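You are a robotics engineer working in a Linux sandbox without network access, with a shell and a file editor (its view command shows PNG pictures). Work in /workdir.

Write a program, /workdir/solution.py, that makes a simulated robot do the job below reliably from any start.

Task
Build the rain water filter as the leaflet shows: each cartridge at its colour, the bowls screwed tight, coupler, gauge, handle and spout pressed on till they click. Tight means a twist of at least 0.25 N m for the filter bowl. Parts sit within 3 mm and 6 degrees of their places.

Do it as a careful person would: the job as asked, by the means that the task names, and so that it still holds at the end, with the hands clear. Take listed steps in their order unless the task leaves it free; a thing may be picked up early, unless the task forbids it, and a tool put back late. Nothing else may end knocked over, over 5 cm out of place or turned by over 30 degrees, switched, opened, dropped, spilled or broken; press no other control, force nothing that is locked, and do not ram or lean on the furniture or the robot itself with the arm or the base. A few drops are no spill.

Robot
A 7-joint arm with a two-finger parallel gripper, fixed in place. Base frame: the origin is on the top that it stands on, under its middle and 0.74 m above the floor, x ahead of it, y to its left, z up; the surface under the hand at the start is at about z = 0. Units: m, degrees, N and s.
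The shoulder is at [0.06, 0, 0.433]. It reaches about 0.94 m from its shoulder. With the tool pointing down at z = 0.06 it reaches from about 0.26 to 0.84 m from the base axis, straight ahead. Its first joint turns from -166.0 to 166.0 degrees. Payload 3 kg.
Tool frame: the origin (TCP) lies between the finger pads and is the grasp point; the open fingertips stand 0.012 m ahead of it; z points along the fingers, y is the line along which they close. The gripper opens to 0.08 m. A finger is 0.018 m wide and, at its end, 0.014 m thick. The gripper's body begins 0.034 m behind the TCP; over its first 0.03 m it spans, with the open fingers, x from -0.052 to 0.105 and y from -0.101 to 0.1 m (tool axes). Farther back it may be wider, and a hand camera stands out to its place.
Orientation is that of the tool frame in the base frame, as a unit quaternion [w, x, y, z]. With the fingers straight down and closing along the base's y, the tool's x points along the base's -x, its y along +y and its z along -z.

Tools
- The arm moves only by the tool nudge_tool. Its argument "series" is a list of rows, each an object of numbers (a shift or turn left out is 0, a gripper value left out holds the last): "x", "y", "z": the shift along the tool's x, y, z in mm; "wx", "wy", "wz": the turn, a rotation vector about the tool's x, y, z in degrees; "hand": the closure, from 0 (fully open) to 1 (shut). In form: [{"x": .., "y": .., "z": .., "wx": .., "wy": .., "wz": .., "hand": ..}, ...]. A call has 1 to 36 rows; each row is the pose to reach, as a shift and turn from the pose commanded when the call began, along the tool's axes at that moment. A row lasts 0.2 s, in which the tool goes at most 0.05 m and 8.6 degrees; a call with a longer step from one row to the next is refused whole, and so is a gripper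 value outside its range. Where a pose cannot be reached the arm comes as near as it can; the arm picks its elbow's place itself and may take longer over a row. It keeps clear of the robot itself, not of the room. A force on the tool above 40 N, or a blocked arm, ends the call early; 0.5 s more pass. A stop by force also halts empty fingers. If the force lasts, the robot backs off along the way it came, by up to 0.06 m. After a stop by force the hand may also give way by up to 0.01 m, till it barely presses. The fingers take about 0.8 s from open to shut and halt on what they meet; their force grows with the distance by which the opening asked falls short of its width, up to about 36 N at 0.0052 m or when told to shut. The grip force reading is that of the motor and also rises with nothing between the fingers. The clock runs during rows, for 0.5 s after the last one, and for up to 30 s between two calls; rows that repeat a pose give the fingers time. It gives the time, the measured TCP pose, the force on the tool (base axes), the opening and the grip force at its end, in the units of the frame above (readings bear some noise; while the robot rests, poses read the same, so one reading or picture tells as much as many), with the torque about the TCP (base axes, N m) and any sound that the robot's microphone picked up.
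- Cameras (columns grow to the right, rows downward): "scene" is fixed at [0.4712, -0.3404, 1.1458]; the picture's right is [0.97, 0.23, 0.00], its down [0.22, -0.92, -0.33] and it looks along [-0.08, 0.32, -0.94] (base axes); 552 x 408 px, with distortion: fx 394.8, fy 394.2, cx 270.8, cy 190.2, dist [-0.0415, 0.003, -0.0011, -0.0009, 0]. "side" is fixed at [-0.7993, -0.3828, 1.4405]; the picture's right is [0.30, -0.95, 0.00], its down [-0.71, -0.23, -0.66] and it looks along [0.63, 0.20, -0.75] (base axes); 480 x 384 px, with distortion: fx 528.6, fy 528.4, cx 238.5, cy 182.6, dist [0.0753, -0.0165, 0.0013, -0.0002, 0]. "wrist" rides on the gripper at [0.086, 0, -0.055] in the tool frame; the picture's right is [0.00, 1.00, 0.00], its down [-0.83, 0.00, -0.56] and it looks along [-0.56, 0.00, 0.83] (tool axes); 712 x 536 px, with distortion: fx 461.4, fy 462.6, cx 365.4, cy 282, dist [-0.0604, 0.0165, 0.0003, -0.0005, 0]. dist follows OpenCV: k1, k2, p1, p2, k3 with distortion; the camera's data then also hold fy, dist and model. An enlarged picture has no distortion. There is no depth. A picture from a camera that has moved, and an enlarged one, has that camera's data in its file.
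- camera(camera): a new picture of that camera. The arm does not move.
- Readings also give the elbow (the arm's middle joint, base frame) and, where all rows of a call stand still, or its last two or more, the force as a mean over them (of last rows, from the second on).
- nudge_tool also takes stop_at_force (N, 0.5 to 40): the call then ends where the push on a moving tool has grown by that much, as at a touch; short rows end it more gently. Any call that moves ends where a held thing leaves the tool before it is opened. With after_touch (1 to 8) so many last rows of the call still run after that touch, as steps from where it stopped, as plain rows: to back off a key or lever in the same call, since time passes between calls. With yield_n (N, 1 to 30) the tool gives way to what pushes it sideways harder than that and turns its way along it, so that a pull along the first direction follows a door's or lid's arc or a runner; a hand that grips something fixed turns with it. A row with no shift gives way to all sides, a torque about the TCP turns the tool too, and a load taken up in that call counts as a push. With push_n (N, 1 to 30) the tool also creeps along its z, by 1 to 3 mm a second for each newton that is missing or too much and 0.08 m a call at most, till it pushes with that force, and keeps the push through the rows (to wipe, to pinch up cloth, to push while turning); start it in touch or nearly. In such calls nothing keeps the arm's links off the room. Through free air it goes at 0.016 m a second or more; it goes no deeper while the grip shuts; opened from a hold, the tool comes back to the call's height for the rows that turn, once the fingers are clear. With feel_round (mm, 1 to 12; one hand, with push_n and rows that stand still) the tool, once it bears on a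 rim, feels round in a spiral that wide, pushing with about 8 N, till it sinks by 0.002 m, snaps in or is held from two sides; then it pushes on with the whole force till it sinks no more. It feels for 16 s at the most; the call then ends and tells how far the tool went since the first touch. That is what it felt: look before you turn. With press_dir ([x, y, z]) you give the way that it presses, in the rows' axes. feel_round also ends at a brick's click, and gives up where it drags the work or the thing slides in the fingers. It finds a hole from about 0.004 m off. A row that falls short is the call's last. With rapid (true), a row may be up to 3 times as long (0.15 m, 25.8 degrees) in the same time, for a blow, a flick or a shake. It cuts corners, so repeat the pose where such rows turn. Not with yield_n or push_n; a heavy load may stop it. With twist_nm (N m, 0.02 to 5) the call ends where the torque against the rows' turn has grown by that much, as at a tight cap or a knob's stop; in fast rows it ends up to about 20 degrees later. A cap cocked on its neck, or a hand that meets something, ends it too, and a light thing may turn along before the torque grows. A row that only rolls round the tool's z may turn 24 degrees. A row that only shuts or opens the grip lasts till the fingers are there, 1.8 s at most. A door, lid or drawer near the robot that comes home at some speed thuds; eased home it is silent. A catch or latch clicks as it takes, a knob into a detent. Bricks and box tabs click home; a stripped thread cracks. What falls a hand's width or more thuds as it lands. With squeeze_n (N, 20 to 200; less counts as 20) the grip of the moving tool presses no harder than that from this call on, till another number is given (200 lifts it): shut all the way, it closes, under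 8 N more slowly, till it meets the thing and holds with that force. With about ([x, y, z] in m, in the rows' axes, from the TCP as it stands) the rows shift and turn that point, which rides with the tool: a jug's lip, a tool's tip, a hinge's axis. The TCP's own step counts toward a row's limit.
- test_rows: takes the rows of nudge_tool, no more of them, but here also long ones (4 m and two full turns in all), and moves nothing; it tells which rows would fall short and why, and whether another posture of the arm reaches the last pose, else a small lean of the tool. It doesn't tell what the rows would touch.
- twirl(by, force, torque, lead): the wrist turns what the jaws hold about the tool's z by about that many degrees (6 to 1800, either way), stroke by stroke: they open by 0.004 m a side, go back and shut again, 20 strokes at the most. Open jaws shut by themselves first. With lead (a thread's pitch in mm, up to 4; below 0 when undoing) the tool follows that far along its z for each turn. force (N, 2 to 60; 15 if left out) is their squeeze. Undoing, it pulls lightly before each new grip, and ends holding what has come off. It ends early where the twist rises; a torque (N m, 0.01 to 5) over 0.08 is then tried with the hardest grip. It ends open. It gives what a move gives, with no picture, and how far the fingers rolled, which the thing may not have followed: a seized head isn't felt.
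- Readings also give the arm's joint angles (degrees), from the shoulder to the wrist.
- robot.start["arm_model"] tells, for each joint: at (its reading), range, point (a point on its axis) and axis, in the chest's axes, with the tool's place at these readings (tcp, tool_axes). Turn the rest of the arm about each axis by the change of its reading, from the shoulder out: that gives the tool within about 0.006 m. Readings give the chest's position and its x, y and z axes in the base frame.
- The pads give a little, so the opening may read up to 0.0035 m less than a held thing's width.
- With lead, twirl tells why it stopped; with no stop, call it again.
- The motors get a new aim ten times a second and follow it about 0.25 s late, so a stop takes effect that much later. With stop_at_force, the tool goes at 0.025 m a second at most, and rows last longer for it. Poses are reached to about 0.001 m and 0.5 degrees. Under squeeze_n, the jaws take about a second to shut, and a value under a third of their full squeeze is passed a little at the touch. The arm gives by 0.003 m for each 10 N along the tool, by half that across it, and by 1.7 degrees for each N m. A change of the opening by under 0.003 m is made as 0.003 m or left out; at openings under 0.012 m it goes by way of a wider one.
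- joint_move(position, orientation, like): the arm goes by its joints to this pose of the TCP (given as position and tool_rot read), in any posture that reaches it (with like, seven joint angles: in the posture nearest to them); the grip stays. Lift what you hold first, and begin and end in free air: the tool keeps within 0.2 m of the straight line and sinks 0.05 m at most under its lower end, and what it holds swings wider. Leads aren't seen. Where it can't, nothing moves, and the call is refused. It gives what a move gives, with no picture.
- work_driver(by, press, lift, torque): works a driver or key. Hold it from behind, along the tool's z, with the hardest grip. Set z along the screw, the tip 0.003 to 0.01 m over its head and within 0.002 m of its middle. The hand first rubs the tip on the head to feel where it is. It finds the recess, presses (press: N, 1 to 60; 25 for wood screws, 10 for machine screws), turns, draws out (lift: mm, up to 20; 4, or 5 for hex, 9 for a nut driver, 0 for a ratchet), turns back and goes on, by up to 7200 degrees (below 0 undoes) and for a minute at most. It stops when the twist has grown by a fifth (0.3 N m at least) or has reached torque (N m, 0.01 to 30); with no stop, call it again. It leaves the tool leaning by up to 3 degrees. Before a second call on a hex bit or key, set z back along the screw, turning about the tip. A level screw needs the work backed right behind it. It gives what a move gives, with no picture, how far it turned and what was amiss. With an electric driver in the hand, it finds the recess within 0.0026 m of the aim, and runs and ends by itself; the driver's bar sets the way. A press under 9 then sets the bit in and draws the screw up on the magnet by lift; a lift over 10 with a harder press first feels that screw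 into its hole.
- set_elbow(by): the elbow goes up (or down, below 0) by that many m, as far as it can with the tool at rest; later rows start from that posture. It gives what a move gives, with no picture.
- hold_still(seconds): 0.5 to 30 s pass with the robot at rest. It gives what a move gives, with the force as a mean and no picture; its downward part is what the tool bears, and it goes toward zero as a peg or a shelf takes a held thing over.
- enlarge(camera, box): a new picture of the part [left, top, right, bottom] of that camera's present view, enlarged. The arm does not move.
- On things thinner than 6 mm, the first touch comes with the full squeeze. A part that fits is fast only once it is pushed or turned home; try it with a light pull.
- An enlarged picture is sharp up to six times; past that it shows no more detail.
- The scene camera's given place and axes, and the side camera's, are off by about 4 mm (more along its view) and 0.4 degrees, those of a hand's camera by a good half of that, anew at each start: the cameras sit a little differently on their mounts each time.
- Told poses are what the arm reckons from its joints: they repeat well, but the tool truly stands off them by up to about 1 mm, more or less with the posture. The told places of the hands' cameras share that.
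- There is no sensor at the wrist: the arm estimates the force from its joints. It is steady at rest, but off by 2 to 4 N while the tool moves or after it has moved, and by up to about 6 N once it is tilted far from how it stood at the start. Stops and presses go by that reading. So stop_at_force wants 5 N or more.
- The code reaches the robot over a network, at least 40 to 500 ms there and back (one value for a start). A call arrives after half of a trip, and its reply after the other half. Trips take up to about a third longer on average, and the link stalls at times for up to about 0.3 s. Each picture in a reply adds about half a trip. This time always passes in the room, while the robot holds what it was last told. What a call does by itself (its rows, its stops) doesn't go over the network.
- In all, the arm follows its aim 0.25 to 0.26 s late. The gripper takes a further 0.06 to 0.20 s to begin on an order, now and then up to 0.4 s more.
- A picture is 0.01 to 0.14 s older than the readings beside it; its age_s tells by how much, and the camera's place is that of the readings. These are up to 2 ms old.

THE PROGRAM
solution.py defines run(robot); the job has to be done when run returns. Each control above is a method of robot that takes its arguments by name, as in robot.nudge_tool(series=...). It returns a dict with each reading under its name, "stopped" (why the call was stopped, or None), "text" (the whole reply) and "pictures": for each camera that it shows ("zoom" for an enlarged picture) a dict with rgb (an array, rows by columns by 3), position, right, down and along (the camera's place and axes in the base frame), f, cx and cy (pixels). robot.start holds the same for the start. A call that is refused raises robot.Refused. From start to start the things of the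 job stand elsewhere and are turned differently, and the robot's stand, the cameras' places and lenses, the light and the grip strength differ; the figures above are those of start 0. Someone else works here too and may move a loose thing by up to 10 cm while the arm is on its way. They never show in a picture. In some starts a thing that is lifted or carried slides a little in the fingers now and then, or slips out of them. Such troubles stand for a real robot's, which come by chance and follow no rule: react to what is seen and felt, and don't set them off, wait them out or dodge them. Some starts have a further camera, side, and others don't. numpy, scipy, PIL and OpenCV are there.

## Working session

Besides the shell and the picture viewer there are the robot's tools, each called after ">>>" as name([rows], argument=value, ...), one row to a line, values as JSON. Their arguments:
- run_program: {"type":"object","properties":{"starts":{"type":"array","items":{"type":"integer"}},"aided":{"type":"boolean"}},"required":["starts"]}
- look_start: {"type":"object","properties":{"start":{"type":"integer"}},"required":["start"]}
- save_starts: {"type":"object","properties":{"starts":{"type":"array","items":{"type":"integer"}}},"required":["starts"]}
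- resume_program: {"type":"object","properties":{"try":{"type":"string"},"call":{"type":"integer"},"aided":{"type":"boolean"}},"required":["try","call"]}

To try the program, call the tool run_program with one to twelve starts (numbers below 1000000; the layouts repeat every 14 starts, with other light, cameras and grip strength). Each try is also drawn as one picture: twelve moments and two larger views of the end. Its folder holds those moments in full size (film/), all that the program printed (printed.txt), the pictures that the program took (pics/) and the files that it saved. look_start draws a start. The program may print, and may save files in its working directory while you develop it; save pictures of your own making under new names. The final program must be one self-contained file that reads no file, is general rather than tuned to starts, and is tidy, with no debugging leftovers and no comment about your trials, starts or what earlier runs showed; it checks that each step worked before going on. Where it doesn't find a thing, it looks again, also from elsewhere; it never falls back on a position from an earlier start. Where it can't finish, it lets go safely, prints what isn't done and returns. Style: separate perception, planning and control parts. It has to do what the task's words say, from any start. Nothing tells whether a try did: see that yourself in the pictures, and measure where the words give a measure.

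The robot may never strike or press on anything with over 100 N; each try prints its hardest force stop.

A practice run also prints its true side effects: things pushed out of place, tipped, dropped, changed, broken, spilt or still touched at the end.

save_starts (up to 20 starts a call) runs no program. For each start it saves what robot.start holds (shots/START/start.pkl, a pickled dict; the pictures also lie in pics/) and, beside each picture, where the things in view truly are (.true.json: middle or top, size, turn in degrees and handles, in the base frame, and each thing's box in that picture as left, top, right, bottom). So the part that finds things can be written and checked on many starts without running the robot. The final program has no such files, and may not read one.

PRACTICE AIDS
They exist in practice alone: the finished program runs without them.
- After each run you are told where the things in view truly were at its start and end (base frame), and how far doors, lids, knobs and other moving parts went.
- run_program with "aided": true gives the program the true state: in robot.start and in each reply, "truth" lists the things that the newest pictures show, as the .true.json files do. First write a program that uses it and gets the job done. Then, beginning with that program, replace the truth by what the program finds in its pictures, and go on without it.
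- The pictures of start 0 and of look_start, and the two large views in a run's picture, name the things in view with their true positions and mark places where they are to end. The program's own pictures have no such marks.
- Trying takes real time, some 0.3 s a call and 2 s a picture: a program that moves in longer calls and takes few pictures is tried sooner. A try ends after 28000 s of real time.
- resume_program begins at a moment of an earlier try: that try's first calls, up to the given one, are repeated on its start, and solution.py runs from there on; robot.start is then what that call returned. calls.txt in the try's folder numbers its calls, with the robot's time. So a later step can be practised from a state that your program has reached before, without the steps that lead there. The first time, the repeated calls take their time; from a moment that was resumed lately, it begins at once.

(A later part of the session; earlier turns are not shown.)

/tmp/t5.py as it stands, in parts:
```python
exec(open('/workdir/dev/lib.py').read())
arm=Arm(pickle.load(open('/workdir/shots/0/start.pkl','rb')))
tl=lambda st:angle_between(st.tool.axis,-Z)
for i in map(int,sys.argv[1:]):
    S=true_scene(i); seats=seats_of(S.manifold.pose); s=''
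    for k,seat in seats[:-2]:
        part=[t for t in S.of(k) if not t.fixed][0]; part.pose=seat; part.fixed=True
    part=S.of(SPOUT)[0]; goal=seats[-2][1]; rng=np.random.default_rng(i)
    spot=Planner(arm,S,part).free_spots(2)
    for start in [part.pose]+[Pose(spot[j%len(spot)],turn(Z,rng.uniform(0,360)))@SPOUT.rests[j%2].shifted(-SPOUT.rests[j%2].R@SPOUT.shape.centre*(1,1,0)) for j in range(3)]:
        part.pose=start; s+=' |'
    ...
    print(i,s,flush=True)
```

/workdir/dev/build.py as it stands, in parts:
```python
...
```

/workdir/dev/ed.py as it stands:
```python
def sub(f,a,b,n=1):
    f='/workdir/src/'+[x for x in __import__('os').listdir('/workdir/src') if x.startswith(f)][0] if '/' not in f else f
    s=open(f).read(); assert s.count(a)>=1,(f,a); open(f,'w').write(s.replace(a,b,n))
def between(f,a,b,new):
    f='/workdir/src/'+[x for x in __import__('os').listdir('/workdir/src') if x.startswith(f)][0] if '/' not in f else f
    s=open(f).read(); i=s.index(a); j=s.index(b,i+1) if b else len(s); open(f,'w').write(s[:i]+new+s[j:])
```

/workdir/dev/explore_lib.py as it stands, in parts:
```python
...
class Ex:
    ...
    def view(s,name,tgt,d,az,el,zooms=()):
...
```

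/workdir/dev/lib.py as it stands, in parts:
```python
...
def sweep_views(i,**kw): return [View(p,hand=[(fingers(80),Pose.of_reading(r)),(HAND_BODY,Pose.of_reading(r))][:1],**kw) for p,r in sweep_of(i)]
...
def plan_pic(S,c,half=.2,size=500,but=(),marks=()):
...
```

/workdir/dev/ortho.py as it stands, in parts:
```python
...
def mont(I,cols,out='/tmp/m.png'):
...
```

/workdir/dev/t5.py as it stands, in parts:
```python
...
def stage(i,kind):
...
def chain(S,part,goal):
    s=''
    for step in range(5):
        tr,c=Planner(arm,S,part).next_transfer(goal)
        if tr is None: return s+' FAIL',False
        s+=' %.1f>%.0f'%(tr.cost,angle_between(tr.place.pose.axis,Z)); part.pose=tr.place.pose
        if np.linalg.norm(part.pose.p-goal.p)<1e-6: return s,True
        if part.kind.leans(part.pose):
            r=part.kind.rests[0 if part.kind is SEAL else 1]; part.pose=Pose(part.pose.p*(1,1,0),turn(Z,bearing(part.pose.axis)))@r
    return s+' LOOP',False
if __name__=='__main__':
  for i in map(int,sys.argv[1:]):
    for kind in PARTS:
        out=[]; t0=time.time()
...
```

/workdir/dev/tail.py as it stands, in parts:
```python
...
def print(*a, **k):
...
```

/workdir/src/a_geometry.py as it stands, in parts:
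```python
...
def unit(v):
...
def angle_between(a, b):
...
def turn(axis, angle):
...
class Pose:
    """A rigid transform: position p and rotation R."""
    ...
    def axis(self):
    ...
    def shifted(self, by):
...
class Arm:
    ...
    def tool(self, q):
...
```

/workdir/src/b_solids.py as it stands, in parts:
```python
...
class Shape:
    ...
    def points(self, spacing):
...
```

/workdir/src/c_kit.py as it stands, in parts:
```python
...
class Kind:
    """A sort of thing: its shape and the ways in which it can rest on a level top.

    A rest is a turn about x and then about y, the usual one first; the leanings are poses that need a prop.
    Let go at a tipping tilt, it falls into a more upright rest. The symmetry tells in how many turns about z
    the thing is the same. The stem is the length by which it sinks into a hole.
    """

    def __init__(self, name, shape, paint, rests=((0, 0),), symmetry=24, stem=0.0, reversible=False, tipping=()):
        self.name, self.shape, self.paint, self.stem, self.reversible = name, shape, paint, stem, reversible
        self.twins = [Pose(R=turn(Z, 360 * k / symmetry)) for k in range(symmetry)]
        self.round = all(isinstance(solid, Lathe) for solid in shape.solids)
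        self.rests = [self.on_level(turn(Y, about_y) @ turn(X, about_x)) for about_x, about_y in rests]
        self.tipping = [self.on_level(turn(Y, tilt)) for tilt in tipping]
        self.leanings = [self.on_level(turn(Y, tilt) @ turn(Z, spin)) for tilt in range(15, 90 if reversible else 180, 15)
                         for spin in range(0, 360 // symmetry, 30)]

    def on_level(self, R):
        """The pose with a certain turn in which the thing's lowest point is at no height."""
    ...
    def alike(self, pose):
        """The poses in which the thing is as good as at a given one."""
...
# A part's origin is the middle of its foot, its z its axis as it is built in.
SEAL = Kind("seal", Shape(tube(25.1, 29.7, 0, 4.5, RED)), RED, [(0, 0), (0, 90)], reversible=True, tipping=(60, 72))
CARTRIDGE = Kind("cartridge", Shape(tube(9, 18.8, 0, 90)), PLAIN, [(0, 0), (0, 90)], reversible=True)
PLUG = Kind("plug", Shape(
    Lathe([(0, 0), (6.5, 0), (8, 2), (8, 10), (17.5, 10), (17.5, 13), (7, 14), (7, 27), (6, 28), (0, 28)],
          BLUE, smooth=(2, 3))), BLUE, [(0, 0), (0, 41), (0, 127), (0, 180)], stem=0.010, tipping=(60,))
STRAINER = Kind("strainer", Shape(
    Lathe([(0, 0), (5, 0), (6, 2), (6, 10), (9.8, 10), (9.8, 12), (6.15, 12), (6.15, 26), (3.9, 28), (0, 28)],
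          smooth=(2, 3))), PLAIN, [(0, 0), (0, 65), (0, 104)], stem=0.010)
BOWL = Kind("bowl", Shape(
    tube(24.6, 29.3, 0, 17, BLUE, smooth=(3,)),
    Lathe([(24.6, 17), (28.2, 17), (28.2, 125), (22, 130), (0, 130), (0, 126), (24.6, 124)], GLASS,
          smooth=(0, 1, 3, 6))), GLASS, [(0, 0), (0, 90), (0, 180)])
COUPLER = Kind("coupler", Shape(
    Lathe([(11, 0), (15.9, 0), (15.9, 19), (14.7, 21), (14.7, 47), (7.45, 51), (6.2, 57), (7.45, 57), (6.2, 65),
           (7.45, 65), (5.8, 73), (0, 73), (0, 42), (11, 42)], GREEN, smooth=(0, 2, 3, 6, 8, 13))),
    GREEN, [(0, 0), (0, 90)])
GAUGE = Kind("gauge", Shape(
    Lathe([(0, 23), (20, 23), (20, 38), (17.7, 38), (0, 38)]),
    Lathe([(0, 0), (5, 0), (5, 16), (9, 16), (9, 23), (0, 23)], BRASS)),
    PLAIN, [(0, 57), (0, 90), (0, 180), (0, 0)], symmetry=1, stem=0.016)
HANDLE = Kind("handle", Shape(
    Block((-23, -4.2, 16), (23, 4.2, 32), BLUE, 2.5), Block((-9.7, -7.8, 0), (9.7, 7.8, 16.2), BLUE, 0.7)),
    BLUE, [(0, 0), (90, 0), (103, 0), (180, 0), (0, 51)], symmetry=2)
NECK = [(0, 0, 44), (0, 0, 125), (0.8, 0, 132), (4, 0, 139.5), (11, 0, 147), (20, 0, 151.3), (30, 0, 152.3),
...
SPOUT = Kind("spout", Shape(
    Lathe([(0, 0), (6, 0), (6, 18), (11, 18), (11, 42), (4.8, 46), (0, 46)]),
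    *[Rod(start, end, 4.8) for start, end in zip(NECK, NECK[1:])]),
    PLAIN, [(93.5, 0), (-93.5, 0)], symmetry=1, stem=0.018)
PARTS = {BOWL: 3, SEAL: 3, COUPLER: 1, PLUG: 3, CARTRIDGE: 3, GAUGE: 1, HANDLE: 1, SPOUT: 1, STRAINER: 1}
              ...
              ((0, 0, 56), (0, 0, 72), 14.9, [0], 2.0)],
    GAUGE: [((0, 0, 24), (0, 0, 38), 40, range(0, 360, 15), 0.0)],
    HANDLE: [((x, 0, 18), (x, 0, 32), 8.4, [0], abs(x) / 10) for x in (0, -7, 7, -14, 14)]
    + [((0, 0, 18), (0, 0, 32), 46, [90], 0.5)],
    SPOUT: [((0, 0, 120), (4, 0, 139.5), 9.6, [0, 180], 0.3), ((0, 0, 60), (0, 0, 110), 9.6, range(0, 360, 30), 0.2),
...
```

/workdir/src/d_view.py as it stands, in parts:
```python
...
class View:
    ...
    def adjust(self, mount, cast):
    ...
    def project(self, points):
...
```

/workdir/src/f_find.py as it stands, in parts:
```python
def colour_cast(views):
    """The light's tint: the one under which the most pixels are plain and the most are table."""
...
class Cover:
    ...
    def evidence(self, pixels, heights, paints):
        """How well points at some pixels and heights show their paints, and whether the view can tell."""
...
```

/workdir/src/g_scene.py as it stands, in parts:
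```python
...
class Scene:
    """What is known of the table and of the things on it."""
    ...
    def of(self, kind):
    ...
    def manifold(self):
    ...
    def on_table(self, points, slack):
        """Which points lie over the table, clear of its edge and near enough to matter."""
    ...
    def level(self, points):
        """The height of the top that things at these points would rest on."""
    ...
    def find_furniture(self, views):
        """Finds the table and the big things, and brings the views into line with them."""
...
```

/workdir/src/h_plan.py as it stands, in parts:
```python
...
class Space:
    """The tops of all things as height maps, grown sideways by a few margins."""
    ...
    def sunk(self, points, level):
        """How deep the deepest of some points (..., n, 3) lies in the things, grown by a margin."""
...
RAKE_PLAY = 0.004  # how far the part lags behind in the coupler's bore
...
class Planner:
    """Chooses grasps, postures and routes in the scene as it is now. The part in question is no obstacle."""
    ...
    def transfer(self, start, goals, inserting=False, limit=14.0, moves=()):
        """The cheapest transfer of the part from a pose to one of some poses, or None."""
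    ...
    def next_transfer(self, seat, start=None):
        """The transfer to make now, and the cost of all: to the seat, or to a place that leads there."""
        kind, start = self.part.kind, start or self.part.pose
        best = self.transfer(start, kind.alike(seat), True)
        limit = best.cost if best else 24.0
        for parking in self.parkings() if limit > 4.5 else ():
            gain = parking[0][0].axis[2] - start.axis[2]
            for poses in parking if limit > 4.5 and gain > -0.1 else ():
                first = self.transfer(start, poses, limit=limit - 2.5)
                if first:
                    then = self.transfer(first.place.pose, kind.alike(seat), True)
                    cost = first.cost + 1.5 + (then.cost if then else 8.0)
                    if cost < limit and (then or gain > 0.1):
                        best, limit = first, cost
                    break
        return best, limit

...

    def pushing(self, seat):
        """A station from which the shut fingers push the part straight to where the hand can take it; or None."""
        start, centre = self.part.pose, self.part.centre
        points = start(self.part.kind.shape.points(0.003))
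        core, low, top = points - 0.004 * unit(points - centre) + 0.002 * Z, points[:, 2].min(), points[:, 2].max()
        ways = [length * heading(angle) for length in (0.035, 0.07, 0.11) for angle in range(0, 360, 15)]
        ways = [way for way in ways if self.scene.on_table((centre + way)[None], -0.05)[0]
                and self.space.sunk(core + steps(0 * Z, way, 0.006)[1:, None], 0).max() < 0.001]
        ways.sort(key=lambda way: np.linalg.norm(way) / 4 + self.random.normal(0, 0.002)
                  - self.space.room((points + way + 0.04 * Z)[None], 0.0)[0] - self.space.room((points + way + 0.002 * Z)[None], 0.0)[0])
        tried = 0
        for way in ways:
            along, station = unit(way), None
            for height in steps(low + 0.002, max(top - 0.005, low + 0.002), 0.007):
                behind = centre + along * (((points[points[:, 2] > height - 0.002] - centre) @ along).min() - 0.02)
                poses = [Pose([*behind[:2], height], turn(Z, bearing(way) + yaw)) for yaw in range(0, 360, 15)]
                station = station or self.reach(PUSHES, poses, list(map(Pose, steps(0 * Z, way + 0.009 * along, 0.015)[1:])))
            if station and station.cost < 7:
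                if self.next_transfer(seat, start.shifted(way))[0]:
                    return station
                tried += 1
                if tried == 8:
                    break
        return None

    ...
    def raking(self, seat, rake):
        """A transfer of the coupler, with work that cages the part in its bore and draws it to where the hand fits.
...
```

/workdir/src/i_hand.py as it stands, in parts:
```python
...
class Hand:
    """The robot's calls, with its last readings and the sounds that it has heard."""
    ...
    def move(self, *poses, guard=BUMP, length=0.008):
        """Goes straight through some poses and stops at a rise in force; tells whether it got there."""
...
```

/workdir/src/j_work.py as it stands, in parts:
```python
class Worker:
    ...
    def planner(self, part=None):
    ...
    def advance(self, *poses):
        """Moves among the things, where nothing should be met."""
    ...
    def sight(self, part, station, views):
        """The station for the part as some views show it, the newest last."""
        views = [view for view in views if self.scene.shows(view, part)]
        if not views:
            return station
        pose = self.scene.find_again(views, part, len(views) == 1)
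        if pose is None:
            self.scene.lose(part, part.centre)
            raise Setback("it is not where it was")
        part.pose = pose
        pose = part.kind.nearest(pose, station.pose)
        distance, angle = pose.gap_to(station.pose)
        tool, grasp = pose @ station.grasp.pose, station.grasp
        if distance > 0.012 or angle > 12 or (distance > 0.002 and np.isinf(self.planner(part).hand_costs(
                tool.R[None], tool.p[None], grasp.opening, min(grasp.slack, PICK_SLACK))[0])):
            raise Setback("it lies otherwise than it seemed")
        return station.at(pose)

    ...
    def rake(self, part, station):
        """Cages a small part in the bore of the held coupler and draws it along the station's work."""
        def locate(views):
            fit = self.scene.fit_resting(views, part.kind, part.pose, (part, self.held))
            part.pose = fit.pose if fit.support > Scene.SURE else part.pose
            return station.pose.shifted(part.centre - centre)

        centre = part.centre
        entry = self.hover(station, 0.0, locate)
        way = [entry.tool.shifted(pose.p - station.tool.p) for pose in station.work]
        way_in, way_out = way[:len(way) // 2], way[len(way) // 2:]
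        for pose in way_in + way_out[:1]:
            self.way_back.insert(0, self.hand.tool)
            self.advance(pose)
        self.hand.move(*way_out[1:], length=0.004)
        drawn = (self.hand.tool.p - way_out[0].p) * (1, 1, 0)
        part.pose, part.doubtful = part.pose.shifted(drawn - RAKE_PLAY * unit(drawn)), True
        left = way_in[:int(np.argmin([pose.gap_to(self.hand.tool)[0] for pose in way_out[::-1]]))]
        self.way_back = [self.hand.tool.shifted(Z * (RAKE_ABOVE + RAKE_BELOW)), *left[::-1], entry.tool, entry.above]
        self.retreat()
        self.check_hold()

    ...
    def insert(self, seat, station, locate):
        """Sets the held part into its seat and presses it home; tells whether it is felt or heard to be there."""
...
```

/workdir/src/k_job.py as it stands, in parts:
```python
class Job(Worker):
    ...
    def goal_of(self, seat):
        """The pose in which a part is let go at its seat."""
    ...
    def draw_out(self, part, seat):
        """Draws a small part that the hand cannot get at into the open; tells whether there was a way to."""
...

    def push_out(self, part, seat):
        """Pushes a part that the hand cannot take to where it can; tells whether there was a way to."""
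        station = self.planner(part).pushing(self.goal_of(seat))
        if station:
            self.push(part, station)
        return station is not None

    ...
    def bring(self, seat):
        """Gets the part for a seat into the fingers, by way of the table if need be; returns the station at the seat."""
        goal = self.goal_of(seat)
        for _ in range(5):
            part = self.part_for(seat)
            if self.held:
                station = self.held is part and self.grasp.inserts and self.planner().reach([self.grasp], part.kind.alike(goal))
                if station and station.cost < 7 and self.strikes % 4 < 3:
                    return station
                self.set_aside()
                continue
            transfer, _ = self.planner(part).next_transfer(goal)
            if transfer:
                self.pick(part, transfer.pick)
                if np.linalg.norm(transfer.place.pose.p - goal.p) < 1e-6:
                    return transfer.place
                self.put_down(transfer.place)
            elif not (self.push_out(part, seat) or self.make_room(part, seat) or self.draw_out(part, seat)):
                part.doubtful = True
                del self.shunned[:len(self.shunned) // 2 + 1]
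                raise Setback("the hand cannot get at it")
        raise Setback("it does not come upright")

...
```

```bash
cd /workdir; cat > /tmp/e.py <<'E'
exec(open('/workdir/dev/ed.py').read())
sub('c','''        self.rests = [self.on_level(turn(Y, about_y) @ turn(X, about_x)) for about_x, about_y in rests]
        self.tipping = [self.on_level(turn(Y, tilt)) for tilt in tipping]
''','''        self.rests, self.tipping = ([self.on_level(turn(Y, about_y) @ turn(X, about_x)) for about_x, about_y in turns]
                                    for turns in (rests, tipping))
''')
sub('c',"Let go at a tipping tilt,","Let go in a tipping pose,")
sub('c',"tipping=(60, 72))","tipping=[(0, 60), (0, 72)])")
sub('c',"tipping=(60,))","tipping=[(0, 60)])")
sub('c',"(180, 0), (0, 51)], symmetry=2)","(180, 0), (0, 51)], symmetry=2, tipping=[(15, 0)])")
sub('c',"    GAUGE: [((0, 0, 24), (0, 0, 38), 40, range(0, 360, 15), 0.0)],","    GAUGE: [((0, 0, 24), (0, 0, 38), 40, range(0, 360, 15), 0.0), ((0, 0, 1), (0, 0, 16), 10, range(0, 360, 30), 1.5)],")
sub('c',"    + [((0, 0, 18), (0, 0, 32), 46, [90], 0.5)],","    + [((0, 0, 18), (0, 0, 32), 46, [90], 0.5), ((0, 0, 1), (0, 0, 15), 19.4, [90], 1.5)],")
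sub('h','''                    then = self.transfer(first.place.pose, kind.alike(seat), True)
''','''                    then = self.transfer(first.place.pose, kind.alike(seat), True)
                    back = not then and self.transfer(seat, poses, True)
                    other = back and self.transfer(start, kind.alike(back.place.pose))
                    first, then = (other, back) if other else (first, then)
''')
E
python /tmp/e.py; sed -i 's/r=part.kind.rests\[0 if part.kind is SEAL else 1\]; part.pose=Pose(part.pose.p\*(1,1,0),turn(Z,bearing(part.pose.axis)))@r/r=part.kind.rests[1 if part.kind is PLUG else 0]; part.pose=Pose(part.pose.p*(1,1,0),turn(Z,bearing(part.pose.R[:,0])))@r/; s/for kind in PARTS:/for kind in (GAUGE,HANDLE):/' dev/t5.py; (python dev/t5.py 3 0 5 > /tmp/o1 2>&1 &  python dev/t5.py 11 1 8 > /tmp/o2 2>&1; wait); cat /tmp/o1 /tmp/o2
```

```text
3 gauge 57: 4.3>0 | 90: 2.0>0 1.1>0 | 180: 4.0>90 3.0>0 1.1>0 | 0: 1.7>0 10s
3 handle 0: 3.6>0 | 90: 3.9>0 | 103: 5.1>0 | 180: 3.6>103 4.9>0 | 51: 0.9>0 3.7>0 11s
0 gauge 57: 0.9>0 0.5>0 | 90: 2.2>0 0.5>0 | 180: 5.0>90 0.8>57 1.5>0 0.5>0 | 0: 1.1>0 6s
0 handle 0: 3.8>0 | 90: 3.4>0 | 103: 1.1>90 3.4>0 | 180: 3.7>103 1.1>90 3.4>0 | 51: 0.9>0 3.8>0 11s
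5 gauge 57: 1.1>0 0.5>0 | 90: 2.6>0 0.5>0 | 180: 5.3>90 2.6>0 0.5>0 | 0: 1.1>0 9s
5 handle 0: 3.8>0 | 90: 4.2>0 | 103: 1.1>90 4.2>0 | 180: 3.8>103 1.1>90 4.2>0 | 51: 1.3>0 3.8>0 12s
11 gauge 57: 1.1>0 0.6>0 | 90: 3.0>0 0.6>0 | 180: 5.3>90 2.5>0 0.6>0 | 0: 0.6>0 10s
11 handle 0: 3.9>0 | 90: 4.9>0 | 103: 1.1>90 2.7>15 3.8>0 | 180: 3.8>103 1.1>90 2.7>15 3.8>0 | 51: 5.1>0 19s
1 gauge 57: 1.2>0 0.5>0 | 90: 2.5>0 0.5>0 | 180: 4.4>90 2.6>0 0.5>0 | 0: 0.5>0 8s
1 handle 0: 3.8>0 | 90: 3.5>0 | 103: 1.1>90 3.5>0 | 180: 3.8>103 1.1>90 3.5>0 | 51: 1.0>0 3.8>0 9s
8 gauge 57: 0.9>0 0.5>0 | 90: 2.2>0 0.5>0 | 180: 4.9>90 2.4>0 0.5>0 | 0: 1.0>0 8s
8 handle 0: 3.8>0 | 90: 4.2>0 | 103: 1.1>90 4.3>0 | 180: 3.6>103 1.0>90 4.3>0 | 51: 0.9>0 3.8>0 10s
```

```bash
cd /workdir; cat > /tmp/e.py <<'E'
exec(open('/workdir/dev/ed.py').read())
sub('c',"[(0, 0), (90, 0), (103, 0), (180, 0), (0, 51)]","[(0, 0), (103, 0), (180, 0), (0, 51)]")
E
python /tmp/e.py; cat > dev/t6.py <<'E'
"""random drops: is there a way on?  t6.py seed n"""
exec(open('/workdir/dev/t5.py').read().split("if __name__")[0])
rng=np.random.default_rng(int(sys.argv[1])); res=collections.Counter(); fails=[]
KS=[SEAL]*3+[PLUG]*3+[CARTRIDGE]*3+[BOWL]*2+[STRAINER,COUPLER,GAUGE,HANDLE,SPOUT]
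for n in range(int(sys.argv[2])):
    i=int(rng.integers(13)); kind=KS[rng.integers(len(KS))]; S,goal,part=stage(i,kind); t0=time.time()
    a,b=part.centre,goal.p; sp=Space(S,[part])
    for _ in range(500):
        c=(a+(b-a)*rng.random()+rng.normal(0,.08,3))*(1,1,0); rest=kind.rests[0 if kind is SEAL and rng.random()<.9 else rng.integers(len(kind.rests))]
        if kind in (CARTRIDGE,BOWL,COUPLER) : rest=kind.rests[1]
        if kind in (PLUG,STRAINER,GAUGE,HANDLE) and rest.axis[2]>.99: continue
        pose=Pose(c+Z*S.level(c[None])[0],turn(Z,rng.uniform(0,360)))@rest.shifted(-rest.R@kind.shape.centre*(1,1,0)); pts=pose(kind.shape.points(.003))
        if S.on_table(c[None],-.03)[0] and sp.sunk(pts-.002*unit(pts-pose(kind.shape.centre))+.001*Z,0)<0.0005: break
    part.pose=pose; P=Planner(arm,S,part); how='direct'
    if not P.next_transfer(goal)[0]:
        how='push'
        if not P.pushing(goal):
            near=[o for o in S.things if o.kind in PARTS and not o.fixed and o is not part and np.linalg.norm(o.centre-part.centre)<.14+o.kind.shape.size]; Q=Planner(arm,S,part,(),near); how='room'
            if not (near and (Q.next_transfer(goal)[0] or Q.pushing(goal))):
                how='rake' if kind in (PLUG,STRAINER) and P.raking(goal,S.of(COUPLER)[0]) else 'FAIL'
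    res[how]+=1
    if how!='direct': print(i,kind.name,np.round(part.centre*1000),round(angle_between(pose.axis,Z)),how,'%.0fs'%(time.time()-t0),flush=True)
    if how=='FAIL': im=plan_pic(S,part.centre,.15,300); cv2.putText(im,'%d %s'%(i,kind.name),(3,14),0,.5,(255,255,255),1); fails.append(im); pickle.dump(fails,open('/tmp/fails%s.pkl'%sys.argv[1],'wb'))
print(res)
E
(timeout 560 python dev/t6.py 1 70 > /tmp/o1 2>&1 &  timeout 560 python dev/t6.py 2 70 > /tmp/o2 2>&1; wait); cat /tmp/o1 /tmp/o2
```

```text
0 plug [247.  -3.  55.] 41 push 2s
8 spout [ 168. -199.   34.] 94 push 35s
2 strainer [303. 176.  11.] 65 push 1s
0 spout [ 128. -153.   34.] 94 push 3s
8 plug [199.  46.  15.] 41 rake 28s
10 plug [ 288. -524.   13.] 127 FAIL 10s
3 strainer [318.  -7.  25.] 104 push 1s
2 handle [ 102. -158.    8.] 103 FAIL 0s
11 handle [180. -67.  33.] 103 FAIL 2s
12 strainer [ 295. -128.   11.] 65 push 0s
0 cartridge [704. 282.  19.] 90 push 1s
6 plug [226.  -1.  54.] 180 push 1s
7 plug [ 206. -138.   13.] 127 room 2s
12 plug [256.  -7.  53.] 127 FAIL 4s
Counter({'direct': 56, 'push': 8, 'FAIL': 4, 'rake': 1, 'room': 1})
0 handle [204.  66.  18.] 51 FAIL 1s
12 seal [286. -63.  42.] 0 FAIL 0s
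5 handle [ 131. -181.   33.] 103 FAIL 8s
3 seal [406. 131.  30.] 90 push 1s
3 cartridge [310. 404.  19.] 90 push 0s
4 seal [622. -14.  30.] 90 push 2s
8 spout [ 144. -183.   34.] 94 push 3s
2 gauge [ 256. -217.   19.] 180 push 16s
0 plug [244.  -1.  55.] 41 push 3s
0 plug [212.  83.  13.] 127 FAIL 11s
8 strainer [234.  58.   9.] 104 rake 5s
Counter({'direct': 59, 'push': 6, 'FAIL': 4, 'rake': 1})
```

```bash
cd /workdir; cat > /tmp/a.py <<'E'
exec(open('/workdir/dev/lib.py').read())
mont(sum((pickle.load(open(f'/tmp/fails{i}.pkl','rb')) for i in (1,2)),[]),4)
E
python /tmp/a.py
```

```text
(no output)
```

View /tmp/m.png

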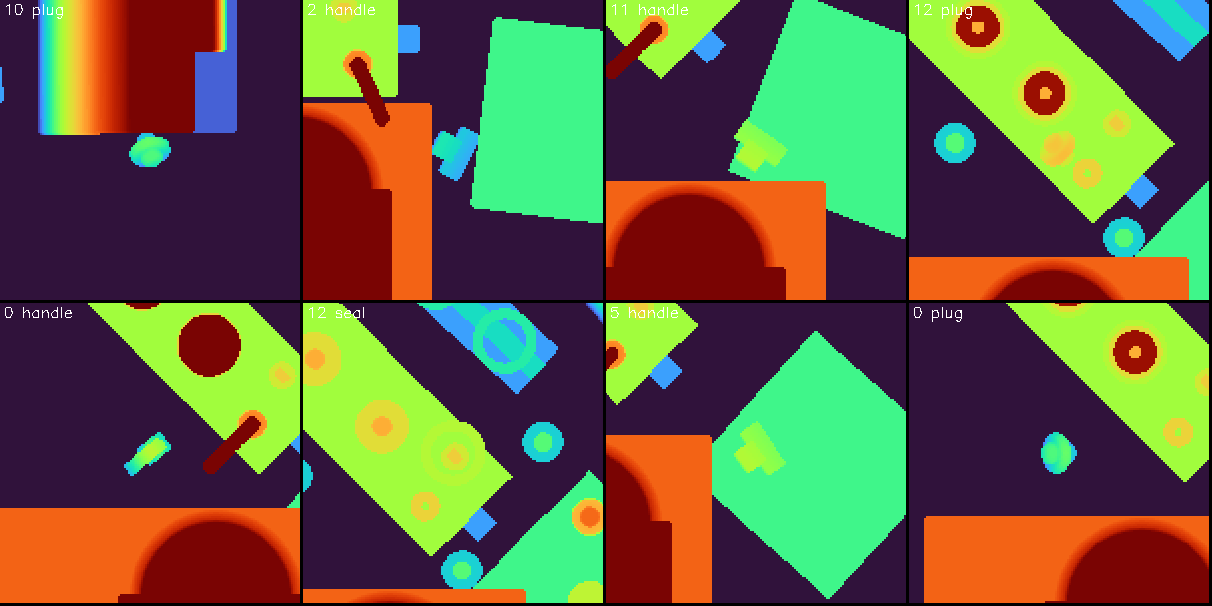

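```bash
cd /workdir; cat > /tmp/e.py <<'E'
exec(open('/workdir/dev/ed.py').read())
sub('h','''    def pushing(self, seat):
        """A station from which the shut fingers push the part straight to where the hand can take it; or None."""
''','''    def pushing(self, seat=None):
        """A station from which the shut fingers push the part into the open, so far that it can go on to a seat if given."""
''')
sub('h',"if self.next_transfer(seat, start.shifted(way))[0]:","if seat is None or self.next_transfer(seat, start.shifted(way))[0]:")
sub('k','''    def push_out(self, part, seat):
        """Pushes a part that the hand cannot take to where it can; tells whether there was a way to."""
        station = self.planner(part).pushing(self.goal_of(seat))
''','''    def push_out(self, part, seat=None):
        """Pushes a part that the hand cannot take into the open; tells whether there was a way to."""
        station = self.planner(part).pushing(seat and self.goal_of(seat))
''')
sub('k',"self.draw_out(part, seat)):","self.draw_out(part, seat) or self.push_out(part)):")
sub('j','''        for pose in way_in + way_out[:1]:
            self.way_back.insert(0, self.hand.tool)
            self.advance(pose)
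        self.hand.move(*way_out[1:], length=0.004)
        drawn = (self.hand.tool.p - way_out[0].p) * (1, 1, 0)
        part.pose, part.doubtful = part.pose.shifted(drawn - RAKE_PLAY * unit(drawn)), True
''','''        for pose in way_in:
            self.way_back.insert(0, self.hand.tool)
            self.advance(pose)
        if not self.hand.move(way_out[0], guard=Hand.TOUCH, length=0.001):
            way_out = [pose.shifted(Z * (self.hand.tool.p[2] + 0.0005 - pose.p[2])) for pose in way_out]
        self.hand.move(*way_out[1:], length=0.004)
        drawn = (self.hand.tool.p - way_out[0].p) * (1, 1, 0)
        part.pose, part.doubtful = part.pose.shifted(drawn - RAKE_PLAY * unit(drawn)), True
''')
sub('g','''            if pose is None:
                self.things.remove(part)
''','''            if pose is None:
                self.things.remove(part)
                self.lost_at += [part.centre] * (self.mishaps > 0)
''') if 0 else None
E
python /tmp/e.py; (timeout 570 python dev/t4.py 9 2 3 7 12 10 > /tmp/o1 2>&1 &  timeout 570 python dev/t4.py 0 4 6 8 11 1 5 > /tmp/o2 2>&1; wait); cat /tmp/o1 /tmp/o2 | sed 's/ sea:/ s:/g; s/ car:/ c:/g; s/ bow:/ b:/g'
```

```text
9  s:2.0+0.8(30) s:2.2{3}{3}+1.9(15) s:4.2{3}{3}+2.4(15) c:1.0(30>30){3} c:2.0(45>45) c:2.2(60>60){3} plu:4.7(14>30){3} plu:2.8(45>45) plu:2.5(45>45) b:2.1(15>75)+3.9(30)/105 b:2.8(45>45)+6.9(0)/75 b:2.4(30>60)+7.7(15)/45 str:1.7(15>15){5} cou:1.1(15>15){4}{4} gau:3.5(15>15){5}{4} spo:3.6(45>45)[32s]{4}{3} han:3.9(45>45){4} 94s
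2  rake(141,-165)w292.1(45)>[98.  8.][3s] s:1.8+0.8(30) s:2.7{3}{3}+2.0(0) s:2.8+2.5(15) c:0.7(30>30) c:1.6(45>45) c:2.3(45>45){4} plu:1.3(30>30){4} plu:3.0(45>45) plu:2.8(45>45) b:2.4(15>75)+3.7(30)/105 b:2.8(30>60)+7.3(15)/45 b:2.4(15>75)+7.7(15)/45 str:0.7{3} cou:1.3(30>30){3}{3} gau:3.7(15>15){4}{3} spo:3.8(45>45){3}{5} han:3.4(45>45){4} 61s
3  s:1.5+0.8(30) s:2.3+1.9(0) s:3.7{3}{4}+2.5(15) c:1.1(30>30){3}{3} c:1.9(45>45) c:2.7(45>45){3} plu:3.2(30>30){3} plu:2.1(45>45) plu:2.6(45>45) b:1.0(30>30)+3.9(0)/105 b:3.4(30>60)+5.9(0)/105 b:2.5(15>75)+7.6(15)/45 str:1.5(30>30){3} cou:1.2(15>15){3}{3} gau:3.9(15>15){5}{4} spo:4.0(45>45){3} han:3.6(45>45){3} 61s
7  s:1.6+0.8(30) s:2.7{3}{3}+1.9(15) s:3.7{4}{4}+2.2(45) c:0.8(30>30){3} c:1.7(45>45) c:2.2(60>60) plu:4.0(30>30){3}{3} plu:2.2(45>45) plu:2.6(45>45) b:1.1(30>30)+3.7(30)/105 b:3.3(0>90){3}+5.8(0)/105 b:2.3(30>60)+7.7(15)/45 str:4.5(60>60) cou:1.2(15>15) gau:3.7(15>15){4}{4} spo:3.5(45>45){4}{3} han:3.6(45>45){4} 63s
12  rake(168,-72)w155.6(60)>[ 91. -96.][5s] s:0.1+0.4(0) s:0.1+0.7(15) s:1.5+0.9(30) c:0.1 c:0.5(15>15) c:0.9(30>30) plu:2.2 plu:2.0(30>30) plu:4.8(30>30) b:2.2(15>75)+1.3(0)/105 b:2.5(45>45)+2.1(0)/150 b:4.7(33>75)+4.3(0)/105 str:0.8{4} cou:1.5(30>30){3} gau:3.2(15>15){5}{3}:1.0{3} spo:3.9(60>60){3} han:3.6(45>45) 43s
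10  s:0.3+0.5(0) s:0.1+0.4(0) s:0.1+0.5(0) c:0.0 c:0.1 c:0.4{3} plu:0.6 plu:3.0(11>30) plu:0.3 b:2.7(30>60)+1.3(0)/150 b:1.2:2.9(45>45)+1.4(0)/150 b:2.1(45>45)+1.5(0)/150 str:2.1(15>15) cou:1.3(30>30) gau:2.6(45>45):0.5{3} spo:2.8(30>30) han:3.2(45>45) 19s
0  rake(172,25)w155.3(60)>[83. 87.][3s] s:0.1+0.4(0) s:0.1+0.6(15) s:1.5+0.9(30) c:0.0 c:0.4(15>15) c:1.4(30>30) plu:2.1 plu:0.7(15>15) plu:1.4(30>30) b:0.2+1.5(0)/150 b:3.0(0>90)+2.1(0)/150 b:4.2(33>60)+4.3(0)/105 str:1.0(15>15) cou:1.5(30>30) gau:4.4(15>15){3}{3}:0.5{3} spo:4.2(60>60)[31s]{3} han:3.6(45>45) 77s
4  move(239,68)4.4 rake(181,27)w155.0(60)>[73. 87.][3s] s:0.2+0.5(0) s:0.1+0.7(15) s:1.6+0.9(30) c:0.1 c:0.5(15>15){3} c:1.1(30>30) plu:2.2 plu:1.2(15>15) plu:1.3(30>30) b:0.3+1.5(0)/150 b:3.1(45>45)+2.1(0)/150 b:4.5(15>90){3}+4.3(0)/105 str:0.8 cou:1.3(15>15) gau:4.2{3}{3} spo:3.8(60>60) han:3.5(45>45) 41s
6  rake(181,-69)w293.9(30)>[  50. -108.][4s] rake(190,40){3}w293.7(30)>[65. 71.][3s] s:0.1{3}+0.5(0) s:0.1+0.7(15) s:1.5+0.9(30) c:0.1 c:0.5(15>15){4} c:0.9(30>30) plu:2.2 plu:5.2 plu:2.5(30>30) b:2.2(30>60)+1.5(0)/150 b:3.0(30>60)+2.1(0)/150 b:1.0(15>15):2.4(15>75)+4.2(0)/105 str:2.5(35>30){3} cou:1.2(30>30) gau:1.8{5}{3}:1.0{3} spo:3.9(60>60) han:3.6(45>45) 50s
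8  rake(187,6)w154.7(60)>[ 57. 123.][2s] s:0.1+0.4(0) s:0.1+0.7(15) s:1.5+0.9(30) c:0.0 c:0.5(15>15) c:1.0(30>30){3} plu:2.5 plu:2.4(15>15) plu:1.8(30>30) b:2.3(15>75)+1.5(0)/150 b:2.6(45>45)+2.1(0)/150 b:3.4(15>90)+4.3(0)/105 str:0.6 cou:1.5(30>30){3} gau:1.8{3}{3}:0.6 spo:4.2(60>60) han:3.7(45>45) 37s
11  s:0.3+0.4(0) s:0.1+0.5(0) s:0.2+0.6(15) c:0.0 c:0.1 c:0.5(15>15) plu:1.8 plu:4.6(30>30){3}{3} plu:1.1(26>15){3} b:2.5(15>75)+1.3(0)/150 b:3.4(33>15):2.2(45>45){3}+1.6(0)/105 b:6.5(30>90){3}+2.0(0)/150 str:1.4(15>15){4} cou:1.4(30>30) gau:3.7{5}{3} spo:3.5(30>30){3}{4} han:3.6(45>45) 29s
1  s:0.2+0.4(0) s:0.1+0.5(0) s:1.7+0.9(30) c:0.0 c:0.3 c:0.9(30>30) plu:0.5 plu:0.7(15>15) plu:1.2(30>30) b:0.3+1.3(0)/150 b:0.0{3}:3.2(45>45)+1.5(0)/150 b:2.3(30>60)+3.8(0)/105 str:1.3(15>15) cou:1.3(30>30){3} gau:4.3(45>45){4}{None}:0.5{3} spo:6.2(60>60){3}{4} han:3.6(45>45) 39s
5  s:0.1+0.5(0) s:0.2+0.6(15) s:1.7+1.2(30) c:0.2 c:0.4(15>15) c:1.2(30>30) plu:2.6 plu:0.9(15>15) plu:2.3(30>30) b:2.3(15>75)+1.5(0)/150 b:0.7(15>15)+2.2(0)/150 b:3.7(15>90){5}+4.2(0)/105 str:1.7(15>15){3} cou:1.5(30>30){3} gau:1.7{3}:0.5{3} spo:4.0(60>60){4}{3} han:3.6(45>45) 47s
```

```bash
cd /workdir; cat src/d_view.py | sed -n 1,115p; free -m
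```

```text
# ======================================================================================
# Perception: pictures, finding things by their colours and fitting them to their edges
# ======================================================================================

class View:
    """An undistorted picture with its camera. The mount corrects the camera's told place."""

    # How warm (red against blue) and how green each paint looks under neutral light.
    TINTS = {PLAIN: (0.02, 0.0), GLASS: (-0.24, 0.0), BLUE: (-0.85, -0.06), GREEN: (-0.2, 0.3), RED: (0.85, -0.2),
             BRASS: (1.05, 0.2), WOOD: (0.56, 0.06), TABLE: (0.42, -0.01)}

    def __init__(self, picture, mount=None, cast=(0.05, -0.005), hand=()):
        self.rgb = np.asarray(picture["rgb"], np.uint8)
        axes = np.column_stack([picture["right"], picture["down"], picture["along"]])
        self.told = Pose(picture["position"], Rotation.from_matrix(axes).as_matrix())
        self.focal = np.array([picture["f"], picture.get("fy", picture["f"])])
        self.middle = np.array([picture["cx"], picture["cy"]])
        self.size = np.array(self.rgb.shape[1::-1])
        self.hand = list(hand)  # (shape, pose) of the fingers
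        self.adjust(mount or Pose(), cast)

    def adjust(self, mount, cast):
        self.pose, self.cast = self.told @ mount, np.array(cast)
        self._paints, self._gradients = None, {}

    def project(self, points):
        local = (points - self.pose.p) @ self.pose.R
        return local[..., :2] / np.maximum(local[..., 2:], 0.01) * self.focal + self.middle

    def contains(self, pixels, border=0.0):
        return ((pixels >= border) & (pixels <= self.size - 1 - border)).all(-1)

    def rays(self, pixels):
        return np.column_stack([(pixels - self.middle) / self.focal, np.ones(len(pixels))]) @ self.pose.R.T

    def at_height(self, pixels, z):
        """Where the rays of these pixels meet a level plane."""
        rays = self.rays(pixels)
        return self.pose.p + rays * ((z - self.pose.p[2]) / np.minimum(rays[:, 2], -1e-3))[:, None]

    def pixel_size(self, point):
        return np.linalg.norm(point - self.pose.p) / self.focal[0]

    def cells(self, pixels):
        """Rows and columns of pixels, and which of them lie in the picture."""
        column, row = np.moveaxis(np.clip(pixels + 0.5, 0, self.size - 1).astype(np.int32), -1, 0)
        return row, column, self.contains(pixels)

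    def tints(self):
        red, green, blue = np.moveaxis(np.log(cv2.GaussianBlur(self.rgb.astype(np.float32), (0, 0), 0.7) + 8), -1, 0)
        return np.dstack([red - blue, green - (red + blue) / 2])

    @property
    def paints(self):
        """For each paint, how likely it is at each pixel (0 to 255)."""
        if self._paints is None:
            warm, green = np.moveaxis(self.tints() - self.cast.astype(np.float32), -1, 0)
            fit = np.array([-((warm - w) / 0.14) ** 2 - ((green - g) / 0.045) ** 2
                            for w, g in map(self.TINTS.get, range(len(self.TINTS)))])
            odds = np.exp(fit - fit.max(0))
            self._paints = (255 * odds / odds.sum(0)).astype(np.uint8)
        return self._paints

    def visible(self, points, screens=()):
        """Which points are in the picture and not behind the fingers or another (shape, pose)."""
        seen = self.contains(self.project(points), 4)
        for shape, pose in [*self.hand, *screens]:
            back = pose.inverse()
            seen[seen] = ~shape.hides(back(points[seen]), back(self.pose.p), 0.001)
        return seen

    def outline(self, shape, pose, screens=()):
        """The edge points of a shape that this view shows, their pixels, and their normals in the picture."""
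        eye, scale = pose.inverse()(self.pose.p), self.pixel_size(pose(shape.centre))
        points, tangents = shape.edges(eye, max(5 * scale, min(shape.size / 40, 0.002)))
        keep = self.visible(pose(points), screens)
        keep[keep] = ~shape.hides(points[keep], eye)
        points, tangents = pose(points[keep]), tangents[keep] @ pose.R.T
        pixels = self.project(points)
        along = self.project(points + scale * tangents) - pixels
        keep = np.linalg.norm(along, axis=1) > 0.15
        return points[keep], pixels[keep], unit(along[keep])[:, ::-1] * [1, -1]

    def tone(self):
        return np.sqrt(cv2.GaussianBlur(self.rgb.astype(np.float32), (0, 0), 0.7) / 255 + 0.02)

    def edge_profiles(self, pixels, normals, reach):
        """Edge strength across each edge point, for offsets from -reach to reach pixels."""
        if len(pixels) == 0:
            return np.zeros((0, 2 * reach + 1))
        offsets = np.arange(-reach - 1, reach + 2)
        line = pixels[:, None] + offsets[:, None] * normals[:, None]
        tangents = normals[:, None, ::-1] * [1, -1]
        tone = sum(cv2.remap(self.tone, (line + side * tangents).astype(np.float32), None,
                             cv2.INTER_LINEAR, borderMode=cv2.BORDER_REPLICATE) for side in (-1.5, 0, 1.5)) / 3
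        step = tone[:, 2:] - tone[:, :-2]
        grey = step.mean(-1, keepdims=True)
        return np.sqrt(grey[..., 0] ** 2 + 2 * ((step - grey) ** 2).sum(-1))

    def edge_strength(self, pixels, normals, blur):
        """Strength of edges with the given normals within about blur pixels of the pixels (h, n, 2)."""
        blur = max(round(blur * 2) / 2, 0.5)
        if blur not in self._gradients:
            self._gradients = dict(list(self._gradients.items())[-2:])
            dx, dy = (cv2.Sobel(self.tone, cv2.CV_32F, *order) / 4 for order in ((1, 0), (0, 1)))
            dx, dy = (1.4 * d - 0.85 * d.mean(-1, keepdims=True) for d in (dx, dy))
            tensor = np.dstack([(dx * dx - dy * dy).sum(-1), 2 * (dx * dy).sum(-1)])
            tensor /= np.sqrt(np.linalg.norm(tensor, axis=-1, keepdims=True)) + 0.01
            self._gradients[blur] = cv2.GaussianBlur(tensor, (0, 0), blur) * np.sqrt(max(blur, 1))
        tensor = cv2.remap(self._gradients[blur], pixels.astype(np.float32), None, cv2.INTER_LINEAR)
        nx, ny = normals.T
        return np.maximum(tensor[..., 0] * (nx * nx - ny * ny) + tensor[..., 1] * 2 * nx * ny, 0)


               total        used        free      shared  buff/cache   available
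Mem:            3984         354        3434          13         428        3630
Swap:              0           0           0
```

```bash
cd /workdir; cat > /tmp/e.py <<'E'
exec(open('/workdir/dev/ed.py').read())
between('f',"        shown, telling = np.moveaxis([cover","    def table_corners",'''        total, count, least = np.float32(0), np.float32(0), np.float32(0.5)
        for cover in covers:
            shown, telling = cover.evidence(cover.view.project(points), height, paints)
            total, count = total + (shown - 0.5) * telling, count + telling
            least = np.where(telling, np.minimum(least, shown - 0.5), least)
        self.paints = np.where(count > 0, (total / np.maximum(count, 1) + least) / 2, 0).astype(np.float32)

''')
E
python /tmp/e.py; cat > /tmp/a.py <<'E'
exec(open('/workdir/dev/lib.py').read())
import resource
V=sweep_views(3); c=colour_cast(V); [v.adjust(Pose(),c) for v in V]; S=Scene(); print(S.find_furniture(V),S.manifold.pose.p,resource.getrusage(0).ru_maxrss//1024)
E
python /tmp/a.py; python dev/build.py dev
```

```text
True [ 0.2155  0.1212 -0.    ] 298
```

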